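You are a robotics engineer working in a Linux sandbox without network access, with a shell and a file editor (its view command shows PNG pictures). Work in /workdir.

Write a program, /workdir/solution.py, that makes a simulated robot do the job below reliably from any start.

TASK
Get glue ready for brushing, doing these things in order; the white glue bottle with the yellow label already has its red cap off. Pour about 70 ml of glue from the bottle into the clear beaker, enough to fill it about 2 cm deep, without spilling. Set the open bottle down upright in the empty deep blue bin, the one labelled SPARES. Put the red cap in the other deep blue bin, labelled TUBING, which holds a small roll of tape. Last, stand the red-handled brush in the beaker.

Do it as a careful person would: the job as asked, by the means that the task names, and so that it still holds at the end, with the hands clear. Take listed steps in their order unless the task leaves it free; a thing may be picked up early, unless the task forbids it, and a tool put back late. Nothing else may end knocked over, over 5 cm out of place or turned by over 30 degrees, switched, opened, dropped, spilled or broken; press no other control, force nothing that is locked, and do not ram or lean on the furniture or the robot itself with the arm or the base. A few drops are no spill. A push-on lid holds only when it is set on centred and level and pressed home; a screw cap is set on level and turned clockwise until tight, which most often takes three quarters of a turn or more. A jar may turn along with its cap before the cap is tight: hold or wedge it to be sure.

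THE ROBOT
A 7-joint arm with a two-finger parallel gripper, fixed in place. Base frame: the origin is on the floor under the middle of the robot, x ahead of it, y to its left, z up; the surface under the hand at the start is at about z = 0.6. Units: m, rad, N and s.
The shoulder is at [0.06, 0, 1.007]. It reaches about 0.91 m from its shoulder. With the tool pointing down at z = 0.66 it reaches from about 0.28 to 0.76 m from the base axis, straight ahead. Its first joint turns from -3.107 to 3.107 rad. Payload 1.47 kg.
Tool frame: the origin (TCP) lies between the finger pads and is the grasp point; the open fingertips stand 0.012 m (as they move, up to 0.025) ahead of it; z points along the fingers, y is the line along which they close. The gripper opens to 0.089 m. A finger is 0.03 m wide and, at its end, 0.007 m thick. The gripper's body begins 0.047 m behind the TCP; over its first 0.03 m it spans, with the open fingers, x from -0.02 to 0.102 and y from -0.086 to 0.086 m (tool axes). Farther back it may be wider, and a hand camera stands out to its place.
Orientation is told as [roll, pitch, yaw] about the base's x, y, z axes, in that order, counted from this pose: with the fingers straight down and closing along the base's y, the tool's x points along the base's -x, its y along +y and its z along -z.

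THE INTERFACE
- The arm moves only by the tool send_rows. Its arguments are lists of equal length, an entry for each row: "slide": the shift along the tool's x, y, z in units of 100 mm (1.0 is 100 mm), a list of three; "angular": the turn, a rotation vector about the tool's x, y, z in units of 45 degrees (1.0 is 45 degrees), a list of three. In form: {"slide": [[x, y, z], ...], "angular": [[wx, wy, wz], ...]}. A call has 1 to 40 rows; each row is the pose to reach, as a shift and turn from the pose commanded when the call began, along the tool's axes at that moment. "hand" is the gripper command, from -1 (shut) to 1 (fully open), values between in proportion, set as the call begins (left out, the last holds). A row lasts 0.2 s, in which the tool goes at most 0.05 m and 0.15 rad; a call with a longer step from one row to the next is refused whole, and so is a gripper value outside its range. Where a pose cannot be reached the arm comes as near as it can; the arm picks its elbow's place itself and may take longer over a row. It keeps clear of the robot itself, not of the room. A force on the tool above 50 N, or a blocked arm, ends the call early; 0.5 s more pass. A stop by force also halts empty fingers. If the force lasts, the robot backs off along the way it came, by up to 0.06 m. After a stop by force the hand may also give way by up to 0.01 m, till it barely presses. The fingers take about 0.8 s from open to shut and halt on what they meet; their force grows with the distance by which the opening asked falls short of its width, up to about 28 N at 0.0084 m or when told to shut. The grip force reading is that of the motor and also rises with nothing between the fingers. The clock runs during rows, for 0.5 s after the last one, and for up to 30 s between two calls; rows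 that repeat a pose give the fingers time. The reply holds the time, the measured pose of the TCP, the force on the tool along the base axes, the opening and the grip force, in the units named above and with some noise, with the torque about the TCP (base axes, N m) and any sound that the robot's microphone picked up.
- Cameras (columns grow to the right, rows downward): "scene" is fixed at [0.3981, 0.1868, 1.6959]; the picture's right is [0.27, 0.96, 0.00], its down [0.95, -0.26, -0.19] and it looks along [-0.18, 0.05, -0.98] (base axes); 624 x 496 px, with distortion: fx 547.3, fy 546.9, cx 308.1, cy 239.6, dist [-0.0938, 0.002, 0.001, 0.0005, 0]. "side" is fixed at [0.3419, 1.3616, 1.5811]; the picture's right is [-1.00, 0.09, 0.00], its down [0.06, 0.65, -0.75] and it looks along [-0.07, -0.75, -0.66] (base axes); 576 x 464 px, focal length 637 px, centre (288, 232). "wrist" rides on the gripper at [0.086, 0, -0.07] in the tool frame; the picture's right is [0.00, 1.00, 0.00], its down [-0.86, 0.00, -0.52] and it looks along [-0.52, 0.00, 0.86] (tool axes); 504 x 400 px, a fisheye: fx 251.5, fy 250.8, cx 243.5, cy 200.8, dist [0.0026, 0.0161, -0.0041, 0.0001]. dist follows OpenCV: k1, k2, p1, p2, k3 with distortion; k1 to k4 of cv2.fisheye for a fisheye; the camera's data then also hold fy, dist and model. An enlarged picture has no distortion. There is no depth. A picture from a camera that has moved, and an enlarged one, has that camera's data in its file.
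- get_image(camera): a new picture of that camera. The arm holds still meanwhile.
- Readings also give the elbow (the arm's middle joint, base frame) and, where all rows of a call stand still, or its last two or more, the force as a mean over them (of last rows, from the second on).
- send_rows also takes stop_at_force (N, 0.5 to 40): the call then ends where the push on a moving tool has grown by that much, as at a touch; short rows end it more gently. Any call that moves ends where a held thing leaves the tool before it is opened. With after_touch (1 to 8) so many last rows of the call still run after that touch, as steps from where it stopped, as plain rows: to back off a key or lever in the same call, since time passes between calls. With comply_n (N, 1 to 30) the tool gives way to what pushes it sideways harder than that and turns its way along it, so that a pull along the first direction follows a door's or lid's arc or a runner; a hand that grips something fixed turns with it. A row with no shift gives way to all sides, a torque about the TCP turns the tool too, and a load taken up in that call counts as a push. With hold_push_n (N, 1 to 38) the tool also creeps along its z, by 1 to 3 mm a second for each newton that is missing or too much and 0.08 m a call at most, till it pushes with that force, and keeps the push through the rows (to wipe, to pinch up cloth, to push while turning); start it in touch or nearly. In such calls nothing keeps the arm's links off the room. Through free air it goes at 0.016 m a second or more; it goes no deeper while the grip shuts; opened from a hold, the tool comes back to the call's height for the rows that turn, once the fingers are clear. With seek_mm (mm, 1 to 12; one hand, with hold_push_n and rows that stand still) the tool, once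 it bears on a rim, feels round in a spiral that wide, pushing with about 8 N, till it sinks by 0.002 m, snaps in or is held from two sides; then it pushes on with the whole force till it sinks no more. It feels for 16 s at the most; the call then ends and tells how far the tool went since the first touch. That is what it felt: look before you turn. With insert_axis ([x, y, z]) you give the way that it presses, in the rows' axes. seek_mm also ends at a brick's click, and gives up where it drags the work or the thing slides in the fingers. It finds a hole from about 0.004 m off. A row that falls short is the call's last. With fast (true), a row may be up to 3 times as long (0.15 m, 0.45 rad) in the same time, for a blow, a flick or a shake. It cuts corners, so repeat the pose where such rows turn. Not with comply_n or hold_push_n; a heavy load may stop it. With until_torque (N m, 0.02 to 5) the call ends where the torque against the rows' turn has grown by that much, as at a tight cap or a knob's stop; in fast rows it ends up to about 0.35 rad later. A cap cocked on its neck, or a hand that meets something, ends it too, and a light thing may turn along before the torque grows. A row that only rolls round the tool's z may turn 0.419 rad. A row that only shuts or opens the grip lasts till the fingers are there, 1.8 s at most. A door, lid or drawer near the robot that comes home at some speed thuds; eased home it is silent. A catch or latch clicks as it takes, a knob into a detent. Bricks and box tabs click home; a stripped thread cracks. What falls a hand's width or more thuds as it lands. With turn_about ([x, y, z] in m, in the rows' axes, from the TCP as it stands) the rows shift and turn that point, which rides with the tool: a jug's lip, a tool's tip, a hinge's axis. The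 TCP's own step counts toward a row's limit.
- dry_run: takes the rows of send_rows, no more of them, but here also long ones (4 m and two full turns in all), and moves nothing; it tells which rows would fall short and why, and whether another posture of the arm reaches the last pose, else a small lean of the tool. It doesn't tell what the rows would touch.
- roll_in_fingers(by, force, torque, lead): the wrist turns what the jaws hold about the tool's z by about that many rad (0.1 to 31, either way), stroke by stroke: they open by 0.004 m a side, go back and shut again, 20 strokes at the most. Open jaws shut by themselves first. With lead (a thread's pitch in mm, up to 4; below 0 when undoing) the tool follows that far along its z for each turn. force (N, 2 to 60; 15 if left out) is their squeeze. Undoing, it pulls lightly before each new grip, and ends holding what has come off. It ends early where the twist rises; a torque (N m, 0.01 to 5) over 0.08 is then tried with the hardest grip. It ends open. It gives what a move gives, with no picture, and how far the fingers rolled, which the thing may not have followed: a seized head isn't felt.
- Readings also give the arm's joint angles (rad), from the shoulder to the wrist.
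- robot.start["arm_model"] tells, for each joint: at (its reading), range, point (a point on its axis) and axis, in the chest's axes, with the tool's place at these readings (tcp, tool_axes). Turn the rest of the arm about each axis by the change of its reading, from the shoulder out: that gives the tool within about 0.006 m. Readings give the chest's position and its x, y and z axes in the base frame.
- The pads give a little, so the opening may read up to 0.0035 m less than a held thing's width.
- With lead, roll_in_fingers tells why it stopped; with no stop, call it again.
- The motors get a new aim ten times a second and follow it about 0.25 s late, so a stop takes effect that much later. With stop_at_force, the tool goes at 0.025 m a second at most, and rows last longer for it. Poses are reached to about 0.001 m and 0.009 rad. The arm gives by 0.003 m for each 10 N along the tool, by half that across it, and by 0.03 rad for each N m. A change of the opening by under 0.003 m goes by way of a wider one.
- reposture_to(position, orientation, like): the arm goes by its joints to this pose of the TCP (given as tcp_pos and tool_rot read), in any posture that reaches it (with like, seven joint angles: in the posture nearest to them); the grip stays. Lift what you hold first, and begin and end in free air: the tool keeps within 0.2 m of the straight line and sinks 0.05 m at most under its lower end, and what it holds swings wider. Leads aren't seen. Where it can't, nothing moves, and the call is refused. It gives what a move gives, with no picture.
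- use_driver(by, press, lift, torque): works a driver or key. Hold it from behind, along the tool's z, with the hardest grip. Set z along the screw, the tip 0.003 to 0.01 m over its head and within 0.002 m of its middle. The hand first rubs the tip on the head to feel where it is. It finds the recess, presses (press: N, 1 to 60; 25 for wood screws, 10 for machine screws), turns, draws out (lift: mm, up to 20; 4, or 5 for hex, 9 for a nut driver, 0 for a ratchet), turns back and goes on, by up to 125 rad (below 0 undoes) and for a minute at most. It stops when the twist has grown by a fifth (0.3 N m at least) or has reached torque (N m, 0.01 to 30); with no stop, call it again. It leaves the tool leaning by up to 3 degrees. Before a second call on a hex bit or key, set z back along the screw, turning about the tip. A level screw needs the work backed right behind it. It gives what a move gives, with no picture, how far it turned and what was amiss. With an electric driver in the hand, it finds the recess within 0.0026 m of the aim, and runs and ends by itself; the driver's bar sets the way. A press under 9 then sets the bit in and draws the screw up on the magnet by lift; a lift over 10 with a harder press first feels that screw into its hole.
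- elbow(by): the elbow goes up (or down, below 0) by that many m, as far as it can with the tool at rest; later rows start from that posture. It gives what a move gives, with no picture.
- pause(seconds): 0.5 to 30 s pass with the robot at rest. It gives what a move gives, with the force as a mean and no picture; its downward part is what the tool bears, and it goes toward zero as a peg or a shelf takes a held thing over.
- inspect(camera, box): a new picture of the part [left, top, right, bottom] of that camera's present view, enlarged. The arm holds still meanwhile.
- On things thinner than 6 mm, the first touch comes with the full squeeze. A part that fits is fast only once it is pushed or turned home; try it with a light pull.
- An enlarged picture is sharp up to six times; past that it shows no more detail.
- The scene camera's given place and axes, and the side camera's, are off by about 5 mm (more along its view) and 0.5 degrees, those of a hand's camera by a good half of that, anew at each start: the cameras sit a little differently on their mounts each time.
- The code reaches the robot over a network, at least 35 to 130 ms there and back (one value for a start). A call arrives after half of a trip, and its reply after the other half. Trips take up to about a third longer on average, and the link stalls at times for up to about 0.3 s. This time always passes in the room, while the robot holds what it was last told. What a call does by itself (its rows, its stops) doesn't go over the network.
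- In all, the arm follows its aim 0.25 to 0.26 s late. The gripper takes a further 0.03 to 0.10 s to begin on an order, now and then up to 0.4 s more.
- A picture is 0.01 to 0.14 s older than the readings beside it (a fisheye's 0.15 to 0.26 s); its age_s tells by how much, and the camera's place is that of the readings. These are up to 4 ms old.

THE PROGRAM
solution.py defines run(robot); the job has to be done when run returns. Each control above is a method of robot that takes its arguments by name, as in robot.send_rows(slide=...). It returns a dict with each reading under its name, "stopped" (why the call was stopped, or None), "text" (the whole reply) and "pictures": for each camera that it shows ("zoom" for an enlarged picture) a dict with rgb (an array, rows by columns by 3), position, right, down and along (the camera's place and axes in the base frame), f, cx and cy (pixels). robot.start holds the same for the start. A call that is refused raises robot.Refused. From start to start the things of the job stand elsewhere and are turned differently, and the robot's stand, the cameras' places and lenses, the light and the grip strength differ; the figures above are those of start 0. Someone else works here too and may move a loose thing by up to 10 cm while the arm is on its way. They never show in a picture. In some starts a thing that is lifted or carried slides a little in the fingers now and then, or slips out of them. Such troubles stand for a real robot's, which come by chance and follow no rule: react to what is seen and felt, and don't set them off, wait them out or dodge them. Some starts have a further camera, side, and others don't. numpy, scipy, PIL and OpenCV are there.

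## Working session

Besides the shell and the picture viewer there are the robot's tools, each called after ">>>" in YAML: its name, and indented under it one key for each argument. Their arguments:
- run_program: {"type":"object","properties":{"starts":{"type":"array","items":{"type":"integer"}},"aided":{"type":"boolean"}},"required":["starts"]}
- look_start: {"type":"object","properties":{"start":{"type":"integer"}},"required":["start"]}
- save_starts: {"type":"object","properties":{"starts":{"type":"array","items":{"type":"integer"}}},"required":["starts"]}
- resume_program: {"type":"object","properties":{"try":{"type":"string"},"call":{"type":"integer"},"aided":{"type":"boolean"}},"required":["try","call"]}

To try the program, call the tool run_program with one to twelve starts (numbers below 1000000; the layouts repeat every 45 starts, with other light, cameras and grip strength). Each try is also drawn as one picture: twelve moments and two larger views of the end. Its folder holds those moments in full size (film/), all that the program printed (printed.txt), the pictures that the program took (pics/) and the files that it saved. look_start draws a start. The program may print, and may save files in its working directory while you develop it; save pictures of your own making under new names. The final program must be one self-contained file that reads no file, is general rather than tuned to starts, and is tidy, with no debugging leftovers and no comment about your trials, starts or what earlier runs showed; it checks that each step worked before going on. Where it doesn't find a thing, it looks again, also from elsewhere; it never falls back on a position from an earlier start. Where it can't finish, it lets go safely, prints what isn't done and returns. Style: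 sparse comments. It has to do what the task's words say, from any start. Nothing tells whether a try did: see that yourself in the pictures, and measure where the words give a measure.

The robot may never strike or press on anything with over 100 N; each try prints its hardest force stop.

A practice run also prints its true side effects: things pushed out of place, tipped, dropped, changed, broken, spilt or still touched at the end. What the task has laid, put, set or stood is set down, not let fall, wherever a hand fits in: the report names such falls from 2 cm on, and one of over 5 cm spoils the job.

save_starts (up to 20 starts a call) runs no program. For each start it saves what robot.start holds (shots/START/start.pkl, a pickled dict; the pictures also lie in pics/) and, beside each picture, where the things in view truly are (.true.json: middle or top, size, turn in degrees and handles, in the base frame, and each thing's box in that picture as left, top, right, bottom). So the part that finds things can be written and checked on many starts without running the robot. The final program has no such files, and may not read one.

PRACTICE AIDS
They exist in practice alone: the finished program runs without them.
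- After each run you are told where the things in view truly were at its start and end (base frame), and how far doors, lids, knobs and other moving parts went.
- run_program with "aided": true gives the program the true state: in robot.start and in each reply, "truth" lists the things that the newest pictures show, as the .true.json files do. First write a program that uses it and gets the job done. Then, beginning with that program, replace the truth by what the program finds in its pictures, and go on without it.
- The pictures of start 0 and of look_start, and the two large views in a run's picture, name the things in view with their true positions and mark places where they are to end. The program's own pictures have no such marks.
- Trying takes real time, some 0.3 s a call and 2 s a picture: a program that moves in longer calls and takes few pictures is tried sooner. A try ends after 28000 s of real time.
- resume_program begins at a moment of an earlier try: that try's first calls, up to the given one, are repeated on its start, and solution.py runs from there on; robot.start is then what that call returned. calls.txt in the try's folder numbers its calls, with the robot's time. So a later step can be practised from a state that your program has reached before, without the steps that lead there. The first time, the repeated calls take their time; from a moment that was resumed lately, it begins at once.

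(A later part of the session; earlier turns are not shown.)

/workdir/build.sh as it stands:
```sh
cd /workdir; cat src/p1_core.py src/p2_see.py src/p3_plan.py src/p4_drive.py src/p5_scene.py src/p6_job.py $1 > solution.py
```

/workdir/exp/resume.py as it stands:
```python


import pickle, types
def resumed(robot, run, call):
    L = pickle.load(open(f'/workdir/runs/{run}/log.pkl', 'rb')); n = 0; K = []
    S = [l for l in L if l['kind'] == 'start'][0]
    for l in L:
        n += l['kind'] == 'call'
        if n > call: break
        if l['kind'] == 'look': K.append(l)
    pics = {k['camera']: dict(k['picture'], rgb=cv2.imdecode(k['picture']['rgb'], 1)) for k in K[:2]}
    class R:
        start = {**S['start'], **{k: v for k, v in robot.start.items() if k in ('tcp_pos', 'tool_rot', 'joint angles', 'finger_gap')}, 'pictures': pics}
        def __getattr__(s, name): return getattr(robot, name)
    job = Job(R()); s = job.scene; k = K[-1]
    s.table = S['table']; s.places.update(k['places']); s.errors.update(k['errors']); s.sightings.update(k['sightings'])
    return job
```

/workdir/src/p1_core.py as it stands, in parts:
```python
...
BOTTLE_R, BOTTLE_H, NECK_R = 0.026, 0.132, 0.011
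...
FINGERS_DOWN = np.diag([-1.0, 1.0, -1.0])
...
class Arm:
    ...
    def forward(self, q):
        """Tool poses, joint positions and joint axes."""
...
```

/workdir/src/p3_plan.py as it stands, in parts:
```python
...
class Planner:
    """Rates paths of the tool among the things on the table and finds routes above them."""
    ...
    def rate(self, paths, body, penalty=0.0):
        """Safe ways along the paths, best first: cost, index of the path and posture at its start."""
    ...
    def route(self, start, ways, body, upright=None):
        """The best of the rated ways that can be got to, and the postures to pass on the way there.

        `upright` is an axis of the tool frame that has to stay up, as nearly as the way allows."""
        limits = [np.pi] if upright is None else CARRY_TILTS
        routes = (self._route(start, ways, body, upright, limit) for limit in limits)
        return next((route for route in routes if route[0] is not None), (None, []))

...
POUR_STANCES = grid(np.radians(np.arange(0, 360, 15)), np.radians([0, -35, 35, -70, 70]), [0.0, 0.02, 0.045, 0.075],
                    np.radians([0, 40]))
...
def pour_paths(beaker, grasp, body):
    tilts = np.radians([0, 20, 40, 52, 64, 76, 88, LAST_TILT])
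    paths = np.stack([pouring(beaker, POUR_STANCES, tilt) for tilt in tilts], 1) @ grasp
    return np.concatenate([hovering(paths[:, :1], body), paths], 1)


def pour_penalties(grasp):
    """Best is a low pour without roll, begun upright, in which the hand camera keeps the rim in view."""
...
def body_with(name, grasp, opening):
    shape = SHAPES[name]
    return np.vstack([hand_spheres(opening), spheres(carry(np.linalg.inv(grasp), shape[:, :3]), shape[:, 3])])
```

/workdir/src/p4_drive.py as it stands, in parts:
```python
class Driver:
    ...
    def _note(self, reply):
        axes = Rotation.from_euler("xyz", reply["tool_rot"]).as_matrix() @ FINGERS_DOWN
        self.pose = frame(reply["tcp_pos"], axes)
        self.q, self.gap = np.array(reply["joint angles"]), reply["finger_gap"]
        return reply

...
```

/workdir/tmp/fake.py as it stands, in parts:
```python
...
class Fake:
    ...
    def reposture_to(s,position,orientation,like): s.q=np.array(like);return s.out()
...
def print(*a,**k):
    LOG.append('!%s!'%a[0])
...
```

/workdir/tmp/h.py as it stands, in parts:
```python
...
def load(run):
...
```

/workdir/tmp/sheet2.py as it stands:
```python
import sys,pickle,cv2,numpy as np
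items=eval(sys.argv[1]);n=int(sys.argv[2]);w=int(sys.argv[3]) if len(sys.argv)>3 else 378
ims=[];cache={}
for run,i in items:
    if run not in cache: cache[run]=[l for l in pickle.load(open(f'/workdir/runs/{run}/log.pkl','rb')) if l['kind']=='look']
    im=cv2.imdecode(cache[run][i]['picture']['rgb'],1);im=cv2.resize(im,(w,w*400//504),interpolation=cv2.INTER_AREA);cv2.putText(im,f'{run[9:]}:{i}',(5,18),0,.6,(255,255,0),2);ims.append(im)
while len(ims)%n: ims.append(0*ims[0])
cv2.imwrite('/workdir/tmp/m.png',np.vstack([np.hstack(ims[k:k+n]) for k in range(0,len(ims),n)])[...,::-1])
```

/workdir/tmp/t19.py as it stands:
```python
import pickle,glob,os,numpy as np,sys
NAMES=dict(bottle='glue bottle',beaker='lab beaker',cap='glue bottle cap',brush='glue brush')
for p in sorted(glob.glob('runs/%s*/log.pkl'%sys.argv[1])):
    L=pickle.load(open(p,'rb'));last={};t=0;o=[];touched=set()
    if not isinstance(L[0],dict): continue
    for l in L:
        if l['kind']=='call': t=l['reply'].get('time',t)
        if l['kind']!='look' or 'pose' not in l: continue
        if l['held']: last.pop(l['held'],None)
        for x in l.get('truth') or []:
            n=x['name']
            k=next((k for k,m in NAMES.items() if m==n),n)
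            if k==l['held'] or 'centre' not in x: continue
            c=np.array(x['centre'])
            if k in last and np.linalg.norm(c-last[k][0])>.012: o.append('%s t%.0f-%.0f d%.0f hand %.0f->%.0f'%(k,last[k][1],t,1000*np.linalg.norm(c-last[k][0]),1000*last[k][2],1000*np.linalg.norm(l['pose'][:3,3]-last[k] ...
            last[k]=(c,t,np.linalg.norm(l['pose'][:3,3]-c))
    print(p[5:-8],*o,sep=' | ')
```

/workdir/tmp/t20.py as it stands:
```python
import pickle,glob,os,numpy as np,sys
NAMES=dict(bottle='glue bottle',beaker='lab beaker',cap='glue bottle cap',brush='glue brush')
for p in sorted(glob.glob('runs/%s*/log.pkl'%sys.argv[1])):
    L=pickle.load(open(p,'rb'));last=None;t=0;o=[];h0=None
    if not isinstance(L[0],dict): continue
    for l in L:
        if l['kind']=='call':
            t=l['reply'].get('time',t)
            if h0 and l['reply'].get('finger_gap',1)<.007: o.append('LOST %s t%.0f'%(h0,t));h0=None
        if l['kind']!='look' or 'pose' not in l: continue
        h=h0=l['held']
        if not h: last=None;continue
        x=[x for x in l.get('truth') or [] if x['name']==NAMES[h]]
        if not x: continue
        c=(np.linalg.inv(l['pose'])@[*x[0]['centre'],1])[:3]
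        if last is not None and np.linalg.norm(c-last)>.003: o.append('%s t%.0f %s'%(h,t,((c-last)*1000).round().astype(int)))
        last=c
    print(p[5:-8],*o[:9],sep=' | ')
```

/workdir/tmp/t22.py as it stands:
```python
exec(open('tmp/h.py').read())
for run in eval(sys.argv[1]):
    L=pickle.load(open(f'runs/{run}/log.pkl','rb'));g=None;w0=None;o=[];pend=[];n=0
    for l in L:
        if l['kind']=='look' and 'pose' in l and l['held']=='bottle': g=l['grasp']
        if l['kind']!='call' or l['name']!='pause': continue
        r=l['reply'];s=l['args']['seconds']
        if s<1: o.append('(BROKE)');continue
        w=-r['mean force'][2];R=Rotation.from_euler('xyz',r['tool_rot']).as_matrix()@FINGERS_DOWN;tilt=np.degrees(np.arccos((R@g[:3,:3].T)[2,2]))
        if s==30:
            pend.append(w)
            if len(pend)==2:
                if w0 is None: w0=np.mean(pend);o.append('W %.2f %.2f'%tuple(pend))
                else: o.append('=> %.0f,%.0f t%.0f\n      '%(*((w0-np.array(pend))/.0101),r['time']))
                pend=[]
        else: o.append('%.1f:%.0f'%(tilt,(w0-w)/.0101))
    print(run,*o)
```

>>> run_program:
  starts: [6,8,20,22,23,25,27,28,29,31,32,33]
  aided: true

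```text
start 6: the program ran to its end; ended at 716 s after 246 calls; force stops 0; side effects: none; picture: runs/019_start6/film.png
truly, at the start (base frame, m): glue bottle middle [0.357, 0.465, 0.666], turned -147.0 degrees; lab beaker middle [0.51, 0.452, 0.647], turned 169.0 degrees; shelf bin top [0.27, 0.622, 0.604], turned 42.0 degrees; glue bottle cap middle [0.33, 0.236, 0.608], turned -135.0 degrees; shelf bin top [0.13, 0.488, 0.604], turned -135.0 degrees; glue brush middle [0.444, 0.556, 0.606], turned -135.0 degrees; tubing bin middle [0.13, 0.488, 0.662], turned -135.0 degrees; insulating tape middle [0.088, 0.53, 0.613], turned -135.0 degrees; spares bin middle [0.27, 0.622, 0.662], turned 42.0 degrees
truly, at the end (base frame, m): glue bottle middle [0.275, 0.599, 0.67], turned -81.0 degrees; lab beaker middle [0.51, 0.452, 0.647], turned 169.0 degrees; shelf bin top [0.27, 0.622, 0.604], turned 42.0 degrees; glue bottle cap middle [0.126, 0.454, 0.612], turned 94.0 degrees; shelf bin top [0.13, 0.488, 0.604], turned -135.0 degrees; glue brush middle [0.498, 0.465, 0.678], turned -52.0 degrees; spares bin middle [0.27, 0.622, 0.662], turned 42.0 degrees; spanner middle [0.421, 0.765, 0.608], turned -47.0 degrees; blue parts bin middle [0.409, 0.774, 0.637], turned -124.0 degrees; tubing bin middle [0.13, 0.488, 0.662], turned -135.0 degrees
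   send_rows 41.5 stopped in row 7: the held thing left the tool; the commanded pose is now the measured one [0.0, 0.7, 3.0] None
Trying again: the bottle slipped out of the fingers.
   send_rows 73.9 stopped in row 9: the held thing left the tool; the commanded pose is now the measured one [0.3, -0.2, 1.6] None
Trying again: the bottle slipped out of the fingers.
   send_rows 106.2 stopped in row 7: the held thing left the tool; the commanded pose is now the measured one [1.8, 1.9, 3.1] None
Trying again: the bottle slipped out of the fingers.
Poured 64 ml by weight.
All four steps are done.

start 8: the program ran to its end; ended at 493 s after 180 calls; force stops 0; side effects: none; picture: runs/019_start8/film.png
truly, at the start (base frame, m): glue bottle middle [0.426, 0.219, 0.666], turned -11.0 degrees; lab beaker middle [0.37, 0.341, 0.647], turned -125.0 degrees; shelf bin top [0.207, 0.581, 0.604], turned -135.0 degrees; glue bottle cap middle [0.287, 0.208, 0.608], turned -135.0 degrees; shelf bin top [0.087, 0.46, 0.604], turned -135.0 degrees; glue brush middle [0.597, 0.415, 0.606], turned 82.0 degrees
truly, at the end (base frame, m): glue bottle middle [0.189, 0.588, 0.67], turned 76.0 degrees; lab beaker middle [0.37, 0.341, 0.647], turned -125.0 degrees; glue bottle cap middle [0.088, 0.424, 0.612], turned 80.0 degrees; glue brush middle [0.382, 0.328, 0.678], turned 135.0 degrees; spares bin middle [0.207, 0.581, 0.662], turned -135.0 degrees; tubing bin middle [0.087, 0.46, 0.662], turned -135.0 degrees
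Poured 70 ml by weight.
All four steps are done.

start 20: the program ran to its end; ended at 493 s after 186 calls; force stops 0; side effects: none; picture: runs/019_start20/film.png
truly, at the start (base frame, m): glue bottle middle [0.397, 0.18, 0.666], turned 101.0 degrees; lab beaker middle [0.455, 0.524, 0.647], turned -67.0 degrees; shelf bin top [0.205, 0.583, 0.604], turned -135.0 degrees; glue bottle cap middle [0.285, 0.21, 0.608], turned -135.0 degrees; shelf bin top [0.085, 0.462, 0.604], turned -135.0 degrees; glue brush middle [0.594, 0.457, 0.606], turned 4.0 degrees
truly, at the end (base frame, m): glue bottle middle [0.199, 0.577, 0.67], turned 173.0 degrees; lab beaker middle [0.455, 0.524, 0.647], turned -67.0 degrees; shelf bin top [0.205, 0.583, 0.604], turned -135.0 degrees; glue bottle cap middle [0.082, 0.427, 0.612], turned 118.0 degrees; shelf bin top [0.085, 0.462, 0.604], turned -135.0 degrees; glue brush middle [0.448, 0.54, 0.678], turned -61.0 degrees; spares bin middle [0.205, 0.583, 0.662], turned -135.0 degrees; blue parts bin middle [0.363, 0.748, 0.637], turned -124.0 degrees; spanner middle [0.376, 0.739, 0.608], turned -47.0 degrees; tubing bin middle [0.085, 0.462, 0.662], turned -135.0 degrees
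Poured 74 ml by weight.
All four steps are done.

start 22: the program ran to its end; ended at 623 s after 273 calls; force stops 0; side effects: none; picture: runs/019_start22/film.png
truly, at the start (base frame, m): glue bottle middle [0.315, 0.353, 0.666], turned -85.0 degrees; lab beaker middle [0.425, 0.588, 0.647], turned 160.0 degrees; shelf bin top [0.171, 0.687, 0.604], turned -135.0 degrees; glue bottle cap middle [0.251, 0.315, 0.608], turned -135.0 degrees; shelf bin top [0.051, 0.567, 0.604], turned -135.0 degrees; glue brush middle [0.546, 0.48, 0.606], turned -101.0 degrees
truly, at the end (base frame, m): glue bottle middle [0.156, 0.715, 0.67], turned 19.0 degrees; lab beaker middle [0.425, 0.589, 0.647], turned 160.0 degrees; shelf bin top [0.171, 0.687, 0.604], turned -135.0 degrees; glue bottle cap middle [0.042, 0.525, 0.612], turned -105.0 degrees; shelf bin top [0.051, 0.567, 0.604], turned -135.0 degrees; glue brush middle [0.417, 0.605, 0.678], turned -69.0 degrees; spares bin middle [0.171, 0.687, 0.662], turned -135.0 degrees; spanner middle [0.342, 0.844, 0.608], turned -47.0 degrees; blue parts bin middle [0.329, 0.853, 0.637], turned -124.0 degrees; tubing bin middle [0.051, 0.567, 0.662], turned -135.0 degrees
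Poured 71 ml by weight.
Trying again: there is no safe way to the cap.
   send_rows 403.9 stopped in row 7: the held thing left the tool; the commanded pose is now the measured one [0.1, 0.1, -0.1] None
Trying again: the cap slipped out of the fingers.
Trying again: something has moved at the cap.
Trying again: something has moved at the cap.
Trying again: something has moved at the cap.
Trying again: something has moved at the cap.
Trying again: something has moved at the brush.
All four steps are done.

start 23: the program ran to its end; ended at 485 s after 181 calls; force stops 0; side effects: none; picture: runs/019_start23/film.png
truly, at the start (base frame, m): glue bottle middle [0.454, 0.373, 0.666], turned -64.0 degrees; lab beaker middle [0.578, 0.379, 0.647], turned 152.0 degrees; shelf bin top [0.346, 0.586, 0.604], turned -129.0 degrees; glue bottle cap middle [0.41, 0.156, 0.608], turned -135.0 degrees; shelf bin top [0.21, 0.408, 0.604], turned -135.0 degrees; glue brush middle [0.672, 0.506, 0.606], turned 28.0 degrees; tubing bin middle [0.21, 0.408, 0.662], turned -135.0 degrees; insulating tape middle [0.167, 0.45, 0.613], turned -135.0 degrees; maroon dust sheet middle [-0.109, 0.599, 0.67]
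truly, at the end (base frame, m): glue bottle middle [0.33, 0.6, 0.67], turned -173.0 degrees; lab beaker middle [0.578, 0.379, 0.647], turned 152.0 degrees; shelf bin top [0.346, 0.586, 0.604], turned -129.0 degrees; glue bottle cap middle [0.246, 0.413, 0.612], turned -90.0 degrees; shelf bin top [0.21, 0.408, 0.604], turned -135.0 degrees; glue brush middle [0.58, 0.396, 0.678], turned -101.0 degrees; spares bin middle [0.346, 0.586, 0.662], turned -129.0 degrees; spanner middle [0.501, 0.685, 0.608], turned -47.0 degrees; blue parts bin middle [0.488, 0.694, 0.637], turned -124.0 degrees; tubing bin middle [0.21, 0.408, 0.662], turned -135.0 degrees
Poured 65 ml by weight.
All four steps are done.

start 25: the program ran to its end; ended at 647 s after 248 calls; force stops 0; side effects: none; picture: runs/019_start25/film.png
truly, at the start (base frame, m): glue bottle middle [0.268, 0.363, 0.666], turned 170.0 degrees; lab beaker middle [0.432, 0.317, 0.647], turned 75.0 degrees; shelf bin top [0.189, 0.528, 0.604], turned -135.0 degrees; glue bottle cap middle [0.269, 0.156, 0.608], turned -135.0 degrees; shelf bin top [0.069, 0.408, 0.604], turned -135.0 degrees; glue brush middle [0.573, 0.491, 0.606], turned 130.0 degrees; spares bin middle [0.189, 0.528, 0.662], turned -135.0 degrees; tubing bin middle [0.069, 0.408, 0.662], turned -135.0 degrees
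truly, at the end (base frame, m): glue bottle middle [0.185, 0.559, 0.67], turned 73.0 degrees; lab beaker middle [0.432, 0.317, 0.647], turned 75.0 degrees; shelf bin top [0.189, 0.528, 0.604], turned -135.0 degrees; glue bottle cap middle [0.061, 0.366, 0.612], turned -59.0 degrees; shelf bin top [0.069, 0.408, 0.604], turned -135.0 degrees; glue brush middle [0.443, 0.3, 0.682], turned 120.0 degrees; spares bin middle [0.189, 0.528, 0.662], turned -135.0 degrees; tubing bin middle [0.069, 0.408, 0.662], turned -135.0 degrees
REFUSED reposture_to it found no way there; nothing moved
REFUSED reposture_to it found no way there; nothing moved
REFUSED reposture_to it found no way there; nothing moved
REFUSED reposture_to it found no way there; nothing moved
Trying again: there is no safe way to the beaker.
REFUSED reposture_to it found no way there; nothing moved
Poured 68 ml by weight.
REFUSED reposture_to it found no way there; nothing moved
All four steps are done.

start 27: the program ran to its end; ended at 454 s after 181 calls; force stops 0; side effects: none; picture: runs/019_start27/film.png
truly, at the start (base frame, m): glue bottle middle [0.286, 0.333, 0.666], turned -108.0 degrees; lab beaker middle [0.341, 0.242, 0.647], turned -18.0 degrees; shelf bin top [0.217, 0.549, 0.604], turned 35.0 degrees; glue bottle cap middle [0.265, 0.159, 0.608], turned -135.0 degrees; shelf bin top [0.065, 0.412, 0.604], turned -135.0 degrees; glue brush middle [0.568, 0.538, 0.606], turned -13.0 degrees; tubing bin middle [0.065, 0.412, 0.662], turned -135.0 degrees; spares bin middle [0.217, 0.549, 0.662], turned 35.0 degrees; insulating tape middle [0.023, 0.454, 0.613], turned -135.0 degrees; maroon dust sheet middle [-0.18, 0.529, 0.67]
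truly, at the end (base frame, m): glue bottle middle [0.231, 0.532, 0.67], turned 157.0 degrees; lab beaker middle [0.341, 0.242, 0.647], turned -18.0 degrees; shelf bin top [0.217, 0.549, 0.604], turned 35.0 degrees; glue bottle cap middle [0.06, 0.366, 0.612], turned -31.0 degrees; shelf bin top [0.065, 0.412, 0.604], turned -135.0 degrees; glue brush middle [0.328, 0.251, 0.678], turned -39.0 degrees; tubing bin middle [0.065, 0.412, 0.662], turned -135.0 degrees; spares bin middle [0.217, 0.549, 0.662], turned 35.0 degrees
Poured 65 ml by weight.
Trying again: the arm stopped: stopped in row 16: the force on the tool changed by as much as was asked; the commanded pose now lies on the row's line, as far along as the tool got.
All four steps are done.

start 28: the program ran to its end; ended at 432 s after 174 calls; force stops 0; side effects: none; picture: runs/019_start28/film.png
truly, at the start (base frame, m): glue bottle middle [0.293, 0.298, 0.666], turned -113.0 degrees; lab beaker middle [0.452, 0.353, 0.647], turned 140.0 degrees; shelf bin top [0.215, 0.645, 0.604], turned 51.0 degrees; glue bottle cap middle [0.325, 0.17, 0.608], turned -135.0 degrees; shelf bin top [0.124, 0.423, 0.604], turned -135.0 degrees; glue brush middle [0.629, 0.504, 0.606], turned -104.0 degrees; tubing bin middle [0.124, 0.423, 0.662], turned -135.0 degrees; insulating tape middle [0.082, 0.465, 0.613], turned -135.0 degrees; spares bin middle [0.215, 0.645, 0.662], turned 51.0 degrees; maroon dust sheet middle [-0.18, 0.599, 0.67]
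truly, at the end (base frame, m): glue bottle middle [0.229, 0.635, 0.67], turned 167.0 degrees; lab beaker middle [0.452, 0.353, 0.647], turned 140.0 degrees; glue bottle cap middle [0.16, 0.422, 0.612], turned 130.0 degrees; shelf bin top [0.124, 0.423, 0.604], turned -135.0 degrees; glue brush middle [0.46, 0.339, 0.678], turned 119.0 degrees; tubing bin middle [0.124, 0.423, 0.662], turned -135.0 degrees; spanner middle [0.415, 0.699, 0.608], turned -47.0 degrees; blue parts bin middle [0.403, 0.709, 0.637], turned -124.0 degrees
Poured 67 ml by weight.
All four steps are done.

start 29: the program ran to its end; ended at 577 s after 225 calls; force stops 0; side effects: none; picture: runs/019_start29/film.png
truly, at the start (base frame, m): glue bottle middle [0.478, 0.136, 0.666], turned 51.0 degrees; lab beaker middle [0.513, -0.124, 0.647], turned 56.0 degrees; shelf bin top [0.507, 0.325, 0.604], turned 180.0 degrees; glue bottle cap middle [0.3, 0.005, 0.608], turned 180.0 degrees; shelf bin top [0.337, 0.325, 0.604], turned 180.0 degrees; glue brush middle [0.639, 0.036, 0.606], turned 79.0 degrees; spares bin middle [0.507, 0.325, 0.662], turned 180.0 degrees
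truly, at the end (base frame, m): glue bottle middle [0.507, 0.345, 0.67], turned 129.0 degrees; lab beaker middle [0.513, -0.124, 0.647], turned 56.0 degrees; shelf bin top [0.507, 0.325, 0.604], turned 180.0 degrees; glue bottle cap middle [0.297, 0.3, 0.612], turned 90.0 degrees; shelf bin top [0.337, 0.325, 0.604], turned 180.0 degrees; glue brush middle [0.507, -0.139, 0.678], turned 74.0 degrees
Poured 70 ml by weight.
Trying again: something has moved at the brush.
All four steps are done.

start 31: the program ran to its end; ended at 413 s after 162 calls; force stops 0; side effects: none; picture: runs/019_start31/film.png
truly, at the start (base frame, m): glue bottle middle [0.317, 0.243, 0.666], turned -141.0 degrees; lab beaker middle [0.553, 0.323, 0.647], turned -137.0 degrees; shelf bin top [0.312, 0.61, 0.604], turned -131.0 degrees; glue bottle cap middle [0.387, 0.217, 0.608], turned -135.0 degrees; shelf bin top [0.187, 0.47, 0.604], turned -135.0 degrees; glue brush middle [0.586, 0.565, 0.606], turned -116.0 degrees
truly, at the end (base frame, m): glue bottle middle [0.302, 0.631, 0.67], turned -32.0 degrees; lab beaker middle [0.554, 0.323, 0.647], turned -137.0 degrees; shelf bin top [0.312, 0.61, 0.604], turned -131.0 degrees; glue bottle cap middle [0.187, 0.432, 0.612], turned 99.0 degrees; shelf bin top [0.187, 0.47, 0.604], turned -135.0 degrees; glue brush middle [0.569, 0.32, 0.678], turned 175.0 degrees; spares bin middle [0.312, 0.61, 0.662], turned -131.0 degrees
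Poured 68 ml by weight.
All four steps are done.

start 32: the program ran to its end; ended at 546 s after 212 calls; force stops 0; side effects: none; picture: runs/019_start32/film.png
truly, at the start (base frame, m): glue bottle middle [0.332, 0.226, 0.666], turned 132.0 degrees; lab beaker middle [0.285, 0.386, 0.647], turned -82.0 degrees; shelf bin top [0.143, 0.645, 0.604], turned -135.0 degrees; glue bottle cap middle [0.223, 0.272, 0.608], turned -135.0 degrees; shelf bin top [0.023, 0.525, 0.604], turned -135.0 degrees; glue brush middle [0.561, 0.508, 0.606], turned 142.0 degrees; tubing bin middle [0.023, 0.525, 0.662], turned -135.0 degrees; spares bin middle [0.143, 0.645, 0.662], turned -135.0 degrees
truly, at the end (base frame, m): glue bottle middle [0.119, 0.646, 0.67], turned -176.0 degrees; lab beaker middle [0.285, 0.386, 0.647], turned -82.0 degrees; glue bottle cap middle [0.02, 0.49, 0.612], turned 94.0 degrees; shelf bin top [0.023, 0.525, 0.604], turned -135.0 degrees; glue brush middle [0.294, 0.37, 0.678], turned 119.0 degrees; tubing bin middle [0.023, 0.525, 0.662], turned -135.0 degrees; spares bin middle [0.143, 0.645, 0.662], turned -135.0 degrees; insulating tape middle [-0.02, 0.567, 0.613], turned -135.0 degrees
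Poured 70 ml by weight.
   send_rows 487.0 stopped in row 18: the held thing left the tool; the commanded pose is now the measured one [-0.3, -0.3, -0.1] None
Trying again: the brush slipped out of the fingers.
All four steps are done.

start 33: the program ran to its end; ended at 451 s after 182 calls; force stops 0; side effects: none; picture: runs/019_start33/film.png
truly, at the start (base frame, m): glue bottle middle [0.252, 0.309, 0.666], turned -47.0 degrees; lab beaker middle [0.459, 0.259, 0.647], turned -76.0 degrees; shelf bin top [0.225, 0.508, 0.604], turned -135.0 degrees; glue bottle cap middle [0.305, 0.136, 0.608], turned -135.0 degrees; shelf bin top [0.105, 0.388, 0.604], turned -135.0 degrees; glue brush middle [0.602, 0.487, 0.606], turned 28.0 degrees
truly, at the end (base frame, m): glue bottle middle [0.221, 0.528, 0.67], turned -163.0 degrees; lab beaker middle [0.459, 0.259, 0.647], turned -76.0 degrees; shelf bin top [0.225, 0.508, 0.604], turned -135.0 degrees; glue bottle cap middle [0.095, 0.34, 0.612], turned 20.0 degrees; shelf bin top [0.105, 0.388, 0.604], turned -135.0 degrees; glue brush middle [0.456, 0.276, 0.678], turned -81.0 degrees; spares bin middle [0.225, 0.508, 0.662], turned -135.0 degrees; tubing bin middle [0.105, 0.388, 0.662], turned -135.0 degrees
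Poured 64 ml by weight.
All four steps are done.
```

```bash
cd /workdir; cat tmp/tl3.py; python3 tmp/tl3.py 019_start22 355 500 cap | cut -c1-200; python3 tmp/t22.py "runs('019')" 2>/dev/null | head -0; python3 tmp/t19.py 019; python3 tmp/t20.py 019
```

```text
exec(open('tmp/h.py').read())
run=sys.argv[1];a,b=float(sys.argv[2]),float(sys.argv[3]);names=sys.argv[4].split(',');L=pickle.load(open(f'runs/{run}/log.pkl','rb'));n=0;i=-1;t=0;rep=0
for l in L:
    if l['kind']=='call':
        n+=1;r=l['reply'];t=r.get('time',t);A=l['args']
        if a<=t<=b and len(sys.argv)>5 and l['name']=='send_rows' and (r.get('stopped') or 'hand' in A): print('   c%d t%.0f'%(n,t),'hand' if 'hand' in A else 'STOP',(np.array(r['tcp_pos'])*1000).round().astype(int),'gap',r['finger_gap'],'F',r['force'],r.get('sound',''))
    if l['kind']!='look': continue
    i+=1
    if not a<=t<=b or 'pose' not in l: continue
    T={m:x for m,k in NAMES.items() for x in l['truth'] or [] if x['name']==k};o=[]
    for m in names:
        s=m[:3]
        if m==l['held']:
            P=l['pose']@np.linalg.inv(l['grasp']);c=carry(P,np.array([[0,0,dict(bottle=.066,cap=.008,brush=.006)[m]]]))[0];s+='H tilt%.0f'%np.degrees(np.arccos(min(1,P[2,2])))
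            if l['slide'] is not None: s+=' sl(%.0f,%.0f,%.0f,%.0f)'%(*(l['slide'][:3]*1000),np.degrees(l['slide'][3]))
            if m in T: s+='/%d e%s'%(T[m]['tilt'],((c-T[m]['centre'])*1000).round().astype(int))
        else:
            if m in l['places']: s+=str((l['places'][m][:2]*1000).round().astype(int))
            if m in T: s+=' T%s'%(np.array(T[m]['centre'][:2])*1000).round().astype(int) if m not in l['places'] or apart(l['places'][m],np.array(T[m]['centre']))>.006 else ' e%.0f'%(1000*apart(l['places'][m],np.array(T[m]['centre'])))
        if l['shifts'].get(m,0)>.005: s+=' >%.0f'%min(999,1000*l['shifts'][m])
        if m in l['missing']: s+=' MISSING'
        o.append(s)
    print('%d%s c%d t%.0f z%.0f'%(i,l['camera'][0],n,t,1000*l['pose'][2,3]),' | '.join(o),'STANDS' if l.get('stands') else '')
25w c111 t367 z798 cap[252 313] e2 
26s c112 t367 z798 cap[252 313] e2 
27w c116 t372 z920 cap[252 313] e2 
28s c117 t372 z920 cap[252 313] e2 
29w c121 t379 z798 cap[251 315] e0 
30w c124 t387 z686 cap[252 315] e1 
31w c127 t392 z627 cap[253 315] e2 
32w c129 t394 z627 capH tilt0/0 e[2 0 0] 
33w c131 t396 z804 capH tilt0/0 e[2 0 0] 
34w c134 t400 z802 capH tilt0/0 e[2 2 0] 
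35w c138 t405 z798 cap[ 45 528] T[ 41 523] >999 
36s c139 t405 z798 cap[ 45 528] T[ 41 523] 
37w c141 t408 z921 cap[ 45 528] T[ 41 523] 
38s c142 t408 z921 cap[ 45 528] T[ 41 523] 
39w c145 t414 z797 cap[ 44 529] T[ 41 523] 
40w c148 t422 z690 cap[ 44 529] T[ 41 523] MISSING 
41w c150 t424 z799 cap T[ 41 523] 
42s c151 t424 z799 cap T[ 41 523] 
43w c153 t426 z921 cap[ 40 524] e1 >999 
44s c154 t426 z921 cap[ 40 524] e1 
45w c161 t436 z921 cap[ 40 524] e1 
46s c162 t436 z921 cap[ 40 524] e1 
47w c166 t442 z929 cap[ 40 524] e1 MISSING 
48s c167 t442 z929 cap[ 40 524] e1 
49w c178 t457 z801 cap[ 41 525] e2 
50w c181 t464 z694 cap[ 48 531] T[ 41 523] >9 
51w c185 t469 z797 cap[ 48 531] T[ 41 523] 
52w c188 t477 z689 cap[ 48 531] T[ 41 523] MISSING 
53w c190 t479 z800 cap[ 47 530] T[ 41 523] >999 
54s c191 t479 z800 cap[ 47 530] T[ 41 523] 
55w c193 t482 z921 cap[ 41 524] e1 >9 
56s c194 t482 z921 cap[ 41 524] e1 
57w c197 t487 z801 cap[ 43 525] e2 
58w c200 t496 z692 cap[ 49 532] T[ 41 523] >10 
019_start20
019_start22 | brush t553-558 d97 hand 85->35
019_start23
019_start25
019_start27 | brush t347-357 d95 hand 96->202
019_start28
019_start29 | brush t470-475 d65 hand 106->65
019_start31
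019_start32
019_start33
019_start6
019_start8
019_start20 | bottle t372 [-2  1  3] | bottle t382 [-6  0  8] | brush t465 [0 0 4]
019_start22 | LOST cap t404
019_start23
019_start25 | bottle t179 [-6  0 10] | bottle t195 [-5 -1 13] | bottle t415 [-2  0  2] | brush t625 [ 4 -1  8]
019_start27
019_start28
019_start29 | brush t507 [16 -1 21]
019_start31
019_start32 | LOST brush t487
019_start33
019_start6 | LOST bottle t42 | LOST bottle t74 | LOST bottle t106
019_start8
```

View /workdir/runs/019_start25/film.png

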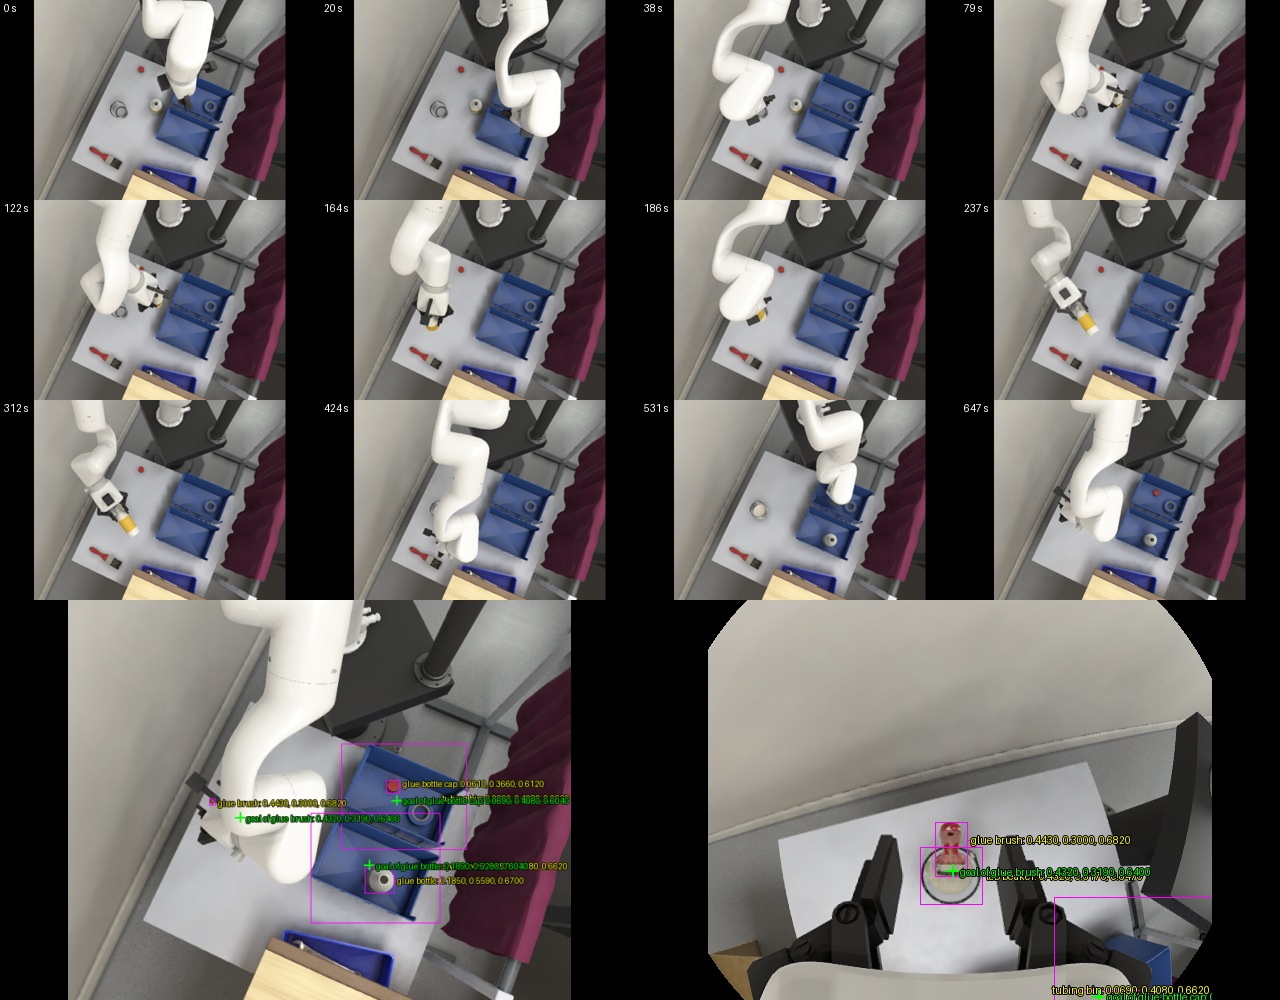

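```bash
cd /workdir; python3 tmp/sheet2.py "[('019_start22',i) for i in (39,40,47,49,50,58)]" 3 504; grep -n -i -B1 -A1 "refus" runs/019_start25/calls.txt | cut -c1-330 | head -60; python3 tmp/tl3.py 019_start25 140 215 bottle,beaker | cut -c1-200;  python3 tmp/tl3.py 019_start29 495 600 brush,beaker 1| cut -c1-200
```

```text
15w c54 t170 z869 botH tilt13 sl(-0,0,0,-0)/13 e[ 0 -1 -2] | bea[434 320] e3 
16s c55 t170 z869 botH tilt13 sl(-0,0,0,-0)/13 e[ 0 -1 -2] | bea[434 320] e3 
17w c61 t179 z920 botH tilt28 sl(-2,0,6,-3)/26 e[ 0 -1  3] >9 | bea[434 320] e3 
18s c62 t179 z920 botH tilt28 sl(-2,0,6,-3)/26 e[ 0 -1  3] | bea[435 327] T[432 317] >7 
19w c65 t183 z920 botH tilt28 sl(-2,0,6,-3)/26 e[ 0 -2  4] | bea[435 327] T[432 317] 
20s c66 t183 z920 botH tilt28 sl(-2,0,6,-3)/26 e[ 0 -1  4] | bea[435 327] T[432 317] 
21w c68 t185 z928 botH tilt20 sl(-4,0,8,-3)/17 e[0 0 2] | bea[433 319] e2 >9 
22s c69 t185 z928 botH tilt20 sl(-4,0,8,-3)/17 e[ 1 -1  1] | bea[433 319] e2 
23w c74 t195 z874 botH tilt1 sl(-10,0,20,-2)/3 e[0 1 2] >14 | bea[433 321] e4 
24w c76 t200 z886 botH tilt0 sl(-10,0,20,-2)/1 e[0 1 1] | bea[433 320] e3 
25w c79 t209 z758 botH tilt60 sl(-10,0,20,-2)/59 e[ 1 -1  1] | bea[432 320] e3 
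26w c81 t212 z750 botH tilt74 sl(-10,0,20,-2)/72 e[ 0 -1  1] | bea[432 318] e1 
48w c182 t497 z690 bru[701  53] e1 | bea[ 514 -121] e3 
49w c185 t502 z630 bru[701  53] e1 | bea[ 514 -121] e3 
   c186 t504 hand [697  -8 630] gap 0.0231 F [0.6, 0.4, 0.6] 
50w c187 t504 z630 bruH tilt0 sl(-1,-1,0,0)/0 e[0 0 0] | bea[ 514 -121] e3 
51w c189 t507 z804 bruH tilt21 sl(-9,-1,0,-21)/26 e[ 0 18 53] >58 | bea[ 514 -121] e3 
52w c191 t512 z804 bruH tilt0 sl(-9,-1,0,-21)/47 e[-19  31  43] | bea[ 514 -121] e3 
   c194 t525 STOP [669 -23 629] gap 0.0231 F [0.1, -0.3, -0.2] 
   c195 t526 hand [668 -23 629] gap 0.0543 F [0.7, -0.4, -0.1] 
53w c197 t528 z798 bru[645  23] e2 >18 | bea[ 514 -121] e3 
   c198 t531 hand [668 -24 798] gap 0.0543 F [-0.2, 0.0, 0.1] 
54w c200 t534 z801 bru[642  21] e2 | bea[ 514 -121] e3 
55w c203 t542 z691 bru[642  23] e1 | bea[ 514 -121] e3 
56w c206 t547 z631 bru[642  23] e1 | bea[ 514 -121] e3 
   c207 t549 hand [673 -30 631] gap 0.0232 F [0.3, 1.7, 0.5] 
57w c208 t549 z631 bruH tilt0 sl(-0,0,0,0)/0 e[-1  2  0] | bea[ 514 -121] e3 
58w c210 t551 z806 bruH tilt3 sl(2,0,0,-3)/0 e[-1  1  2] >6 | bea[ 514 -121] e3 
59w c215 t557 z920 bruH tilt78 sl(2,0,0,-1)/79 e[0 0 0] | bea[ 514 -121] e3 
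60w c218 t562 z859 bruH tilt76 sl(2,0,0,-1)/77 e[ 0  1 -1] | bea[ 514 -121] e3 
   c221 t572 STOP [ 514 -121  748] gap 0.0232 F [0.4, -0.5, 0.1] 
   c222 t574 hand [ 514 -121  748] gap 0.0504 F [-0.7, 0.8, -0.1] 
61w c224 t575 z801 bru T[ 507 -139] | bea[ 514 -121] e3 STANDS
```

View /workdir/tmp/m.png

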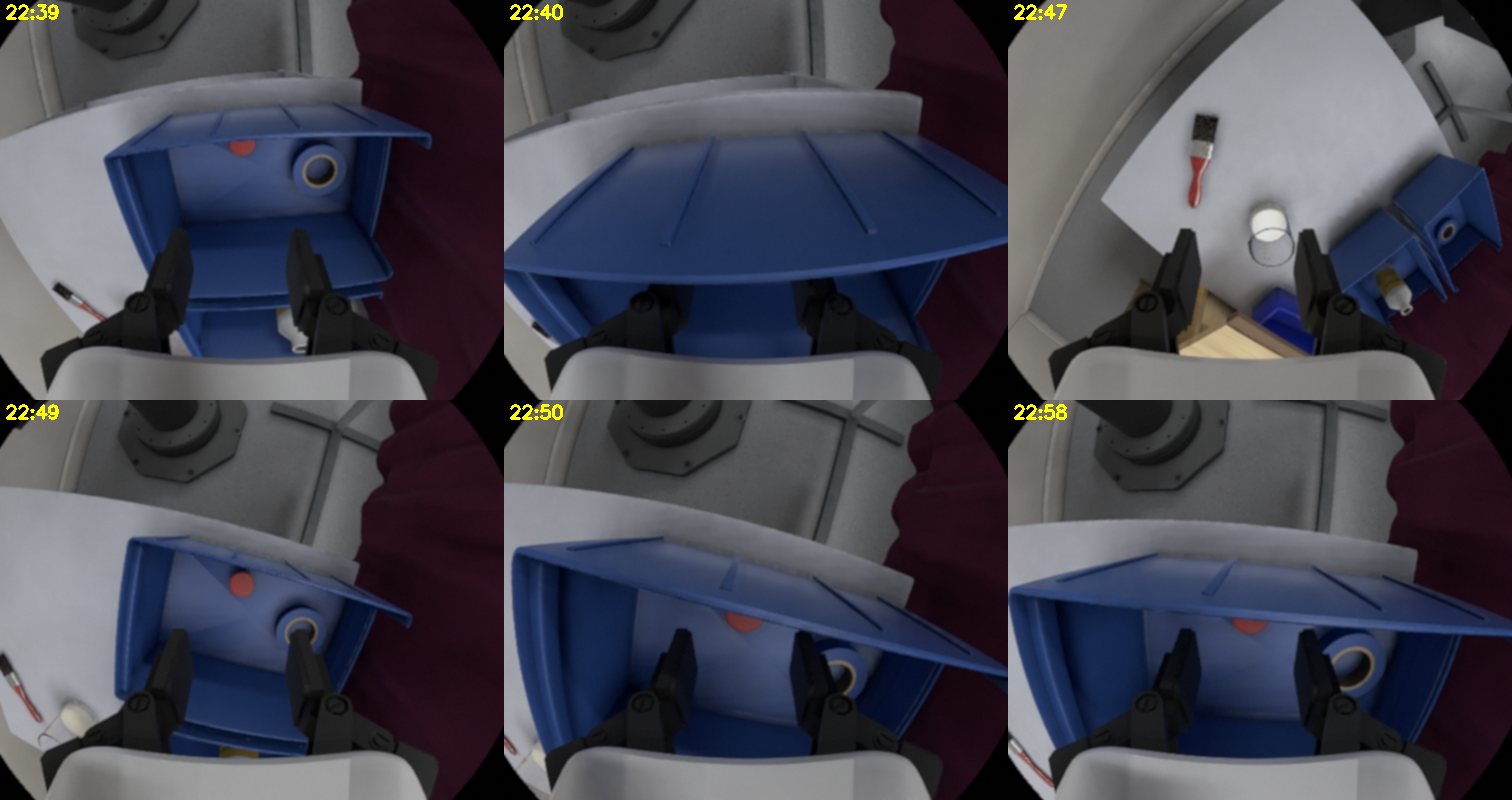

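```bash
cd /workdir; sed -n 42,78p runs/019_start25/calls.txt | cut -c1-260; cat > tmp/t33.py <<'EOF'
exec(open('tmp/h.py').read())
np.set_printoptions(precision=2)
L=pickle.load(open('runs/019_start25/log.pkl','rb'));n=0
for l in L:
    if l['kind']=='call':
        n+=1;r=l['reply']
        if 'time' in r and (140<r['time']<200 or 400<r['time']<440): print(n,l['name'],r['time'],np.array(r['joint angles']),np.array(r['tcp_pos']),np.array(l['args'].get('like',[])))
EOF
python3 tmp/t33.py
```

```text
42 89.9 s pause
43 100.6 s pause
44 111.2 s pause
45 121.8 s pause
46 132.5 s pause
47 143.1 s pause
48 152.5 s reposture_to
49 154.1 s reposture_to
50 155.3 s pause
51 160.1 s pause
52 164.6 s pause
53 169.8 s pause
54 169.9 s get_image
55 171.0 s get_image
56 172.9 s pause
57 174.4 s reposture_to
58 175.8 s reposture_to
59 177.3 s reposture_to
60 178.9 s reposture_to
61 179.0 s get_image
62 179.9 s get_image
63 181.5 s reposture_to
64 182.7 s reposture_to
65 182.9 s get_image
66 183.6 s get_image
67 185.2 s reposture_to
68 185.4 s get_image
69 186.0 s get_image
70 191.3 s reposture_to
71 192.5 s reposture_to
72 194.0 s reposture_to
73 195.4 s reposture_to
74 195.5 s get_image
75 200.1 s reposture_to
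76 200.3 s get_image
77 204.2 s send_rows
78 208.8 s send_rows
47 pause 143.1 [ 0.85  0.47 -0.15  1.85 -2.54 -1.    1.03] [0.27 0.36 0.86] []
48 reposture_to 152.5 [ 0.97  0.29 -0.72  2.21 -2.26 -0.85  1.07] [0.35 0.25 0.86] [ 0.97  0.29 -0.71  2.21 -2.27 -0.86  1.08]
49 reposture_to 154.1 [ 0.82  0.26 -0.29  2.2  -1.73 -0.27  1.4 ] [0.44 0.38 0.87] [ 0.8   0.26 -0.26  2.2  -1.75 -0.26  1.41]
50 pause 155.3 [ 0.83  0.27 -0.3   2.2  -1.74 -0.27  1.41] [0.44 0.38 0.87] []
51 pause 160.1 [ 0.83  0.27 -0.3   2.2  -1.74 -0.27  1.41] [0.44 0.38 0.87] []
52 pause 164.6 [ 0.83  0.27 -0.3   2.2  -1.74 -0.27  1.41] [0.44 0.38 0.87] []
53 pause 169.8 [ 0.83  0.27 -0.3   2.2  -1.74 -0.27  1.41] [0.44 0.38 0.87] []
56 pause 172.9 [ 0.83  0.27 -0.3   2.2  -1.74 -0.27  1.41] [0.44 0.38 0.87] []
57 reposture_to 174.4 [ 1.08  0.23 -0.37  2.16 -1.31  0.05  1.61] [0.47 0.43 0.92] [ 1.1   0.23 -0.39  2.17 -1.29  0.04  1.59]
58 reposture_to 175.8 [ 1.34  0.19 -0.46  2.13 -0.84  0.36  1.78] [0.45 0.45 0.94] [ 1.37  0.19 -0.49  2.13 -0.83  0.36  1.77]
59 reposture_to 177.3 [ 1.57  0.15 -0.52  2.1  -0.38  0.68  1.95] [0.36 0.46 0.93] [ 1.63  0.15 -0.58  2.1  -0.37  0.67  1.95]
60 reposture_to 178.9 [ 1.85  0.12 -0.62  2.07  0.08  0.99  2.13] [0.21 0.46 0.92] [ 1.9   0.12 -0.67  2.07  0.09  0.98  2.13]
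63 reposture_to 181.5 [ 1.48  0.09 -0.27  2.08  0.04  0.98  2.23] [0.22 0.45 0.92] [ 1.53  0.09 -0.31  2.08  0.04  0.98  2.23]
64 reposture_to 182.7 [1.17 0.08 0.03 2.09 0.   0.98 2.33] [0.23 0.44 0.92] [ 1.2   0.07 -0.    2.09  0.    0.97  2.34]
67 reposture_to 185.2 [ 0.82  0.24  0.    1.84 -0.11  1.17  2.4 ] [0.42 0.35 0.93] [ 0.82  0.24 -0.    1.84 -0.11  1.17  2.41]
70 reposture_to 191.3 [ 0.63  0.12  0.3   2.11 -0.43  0.96  2.13] [0.39 0.34 0.9 ] [ 0.63  0.12  0.3   2.11 -0.42  0.96  2.13]
71 reposture_to 192.5 [ 0.68  0.    0.36  2.4  -0.73  0.74  1.85] [0.35 0.34 0.87] [ 0.44  0.01  0.61  2.39 -0.73  0.75  1.85]
72 reposture_to 194.0 [ 0.84  0.29  0.18  1.96 -0.55  1.07  2.15] [0.39 0.38 0.88] [ 0.85  0.29  0.18  1.96 -0.55  1.07  2.15]
73 reposture_to 195.4 [ 1.02  0.58 -0.01  1.52 -0.35  1.4   2.44] [0.41 0.41 0.87] [ 1.01  0.57  0.    1.52 -0.36  1.4   2.44]
119 pause 407.8 [0.52 0.36 0.19 2.21 0.29 0.49 1.75] [0.42 0.34 0.78] []
120 send_rows 412.2 [ 1.01  0.54 -0.01  1.56 -0.35  1.38  2.44] [0.41 0.4  0.88] []
121 reposture_to 414.6 [ 1.02  0.57  0.    1.52 -0.5   1.21  2.  ] [0.45 0.45 0.89] [ 1.02  0.57 -0.    1.53 -0.49  1.2   2.  ]
123 send_rows 416.1 [ 1.01  0.56  0.    1.54 -0.5   1.19  2.  ] [0.45 0.45 0.89] []
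124 send_rows 423.5 [ 1.03  0.84 -0.04  1.57 -0.56  0.91  2.15] [0.45 0.45 0.72] []
125 send_rows 425.7 [ 1.03  0.85 -0.04  1.57 -0.56  0.9   2.16] [0.45 0.45 0.72] []
127 send_rows 427.7 [ 1.03  0.85 -0.04  1.56 -0.56  0.91  2.16] [0.45 0.45 0.72] []
128 send_rows 429.4 [ 1.03  0.7  -0.03  1.58 -0.52  1.03  2.09] [0.45 0.45 0.8 ] []
```

```bash
cd /workdir; cat > tmp/t34.py <<'EOF'
exec(open('tmp/h.py').read())
np.set_printoptions(precision=2)
S,K,casts,_=load('019_start25');k=K[14];print(k['held'],k['q'])
arm=k['driver'].arm;P=dict(k['places']);pl=Planner(arm,S['table'],P);g=k['grasp'];body=body_with('bottle',g,2*BOTTLE_R)
ways=pl.rate(pour_paths(P['beaker'],g,body),body,pour_penalties(g));q=k['q']
for it in range(4):
    i,post=pl.route(q,ways,body,g[2,:3]);print(it,POUR_STANCES[i]*57.3,len(post))
    for a,b in pairwise([q,*post]):
        for w in np.linspace(a,b,int(np.abs(b-a).max()/.6)+2)[1:]:
            T=arm.forward(w)[0][0];print('   ',w,T[:3,3],'tilt %.0f'%np.degrees(np.arccos(T[2,:3]@g[2,:3])))
    q=np.array([0.82,0.26,-0.29,2.2,-1.73,-0.27,1.4]);ways=[w for w in ways if np.abs(w[2]-post[-1]).max()>.5]
EOF
python3 tmp/t34.py; grep -c REFUSED runs/0*/printed.txt | grep -v ":0"; grep -h "REFUSED re" runs/0*/printed.txt | sort | uniq -c
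```

```text
bottle [ 0.85  0.47 -0.15  1.85 -2.54 -1.    1.03]
0 [330.02 -35.     0.     0.  ] 3
    [ 0.97  0.29 -0.71  2.21 -2.27 -0.85  1.08] [0.35 0.25 0.86] tilt 0
    [ 0.8   0.26 -0.26  2.2  -1.75 -0.26  1.41] [0.44 0.38 0.87] tilt 13
    [ 0.62  0.23  0.19  2.19 -1.23  0.34  1.74] [0.46 0.4  0.88] tilt 13
    [ 0.44  0.2   0.64  2.19 -0.71  0.94  2.06] [0.36 0.36 0.86] tilt nan
    [ 0.45  0.4   0.67  1.91 -0.61  1.27  2.54] [0.36 0.37 0.86] tilt nan
1 [330.02 -35.     0.     0.  ] 2
    [ 0.95  0.21 -0.15  2.2  -1.15  0.3   1.69] [0.46 0.4  0.89] tilt 14
    [ 1.07  0.16 -0.02  2.2  -0.58  0.87  1.98] [0.36 0.36 0.86] tilt nan
    [ 1.05  0.32 -0.01  1.94 -0.38  1.17  2.38] [0.36 0.37 0.86] tilt nan
2 [315.02 -35.     0.     0.  ] 2
    [ 1.11  0.3  -0.43  2.14 -1.23  0.14  1.59] [0.5  0.4  0.89] tilt 17
    [ 1.41  0.33 -0.56  2.08 -0.73  0.55  1.77] [0.48 0.39 0.88] tilt 12
    [ 1.7   0.37 -0.7   2.02 -0.23  0.96  1.96] [0.37 0.38 0.86] tilt nan
    [ 1.59  0.55 -0.69  1.74  0.03  1.26  2.31] [0.37 0.39 0.86] tilt nan
3 [345.03   0.     2.58   0.  ] 1
    [ 0.62  0.1   0.16  2.28 -1.15  0.26  1.54] [0.45 0.4  0.91] tilt 15
    [ 0.42 -0.06  0.6   2.36 -0.56  0.78  1.68] [0.35 0.34 0.9 ] tilt nan
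runs/008_start11/printed.txt:4
runs/008_start18/printed.txt:1
runs/008_start3/printed.txt:1
runs/008_start30/printed.txt:1
runs/008_start42/printed.txt:1
runs/010_start13/printed.txt:1
runs/010_start3/printed.txt:1
runs/011_start1/printed.txt:1
runs/011_start10/printed.txt:1
runs/011_start12/printed.txt:1
runs/011_start14/printed.txt:1
runs/011_start16/printed.txt:3
runs/011_start17/printed.txt:2
runs/011_start19/printed.txt:1
runs/011_start4/printed.txt:2
runs/011_start5/printed.txt:1
runs/011_start6/printed.txt:1
runs/019_start25/printed.txt:6
     13 REFUSED reposture_to it found no way there; nothing moved
      1 took brush 24.0; REFUSED reposture_to it found no way there; nothing moved
      1 took cap 15.0; REFUSED reposture_to it found no way there; nothing moved/workdir/tmp/t34.py:10: RuntimeWarning: invalid value encountered in arccos
  T=arm.forward(w)[0][0];print('   ',w,T[:3,3],'tilt %.0f'%np.degrees(np.arccos(T[2,:3]@g[2,:3])))
```

```bash
cd /workdir; cat > exp/refuse.py <<'EOF'


def run(robot):
    np.set_printoptions(precision=2, suppress=True)
    job = resumed(robot, '019_start25', 49); d = job.driver; q0 = d.q.copy()
    def go(q, like=True):
        pose = d.arm.forward(q)[0][0]
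        angles = Rotation.from_matrix(pose[:3, :3] @ FINGERS_DOWN).as_euler("xyz")
        try:
            r = d._note(robot.reposture_to(position=pose[:3, 3].tolist(), orientation=angles.tolist(), like=list(map(float, q))))
            print('  ok', q, d.q, 'gap', d.gap); return True
        except robot.Refused as e:
            print('  no', q, e); return False
    for b in [0.62, 0.23, 0.19, 2.19, -1.23, 0.34, 1.74], [0.95, 0.21, -0.15, 2.2, -1.15, 0.3, 1.69], [1.11, 0.3, -0.43, 2.14, -1.23, 0.14, 1.59]:
        b = np.array(b); print('target')
        if not go(b):
            for s in 0.25, 0.5, 0.75, 1.0:
                go(q0 + s * (b - q0))
        go(q0)
EOF
bash build.sh "exp/resume.py exp/refuse.py"
```

```text
(no output)
```

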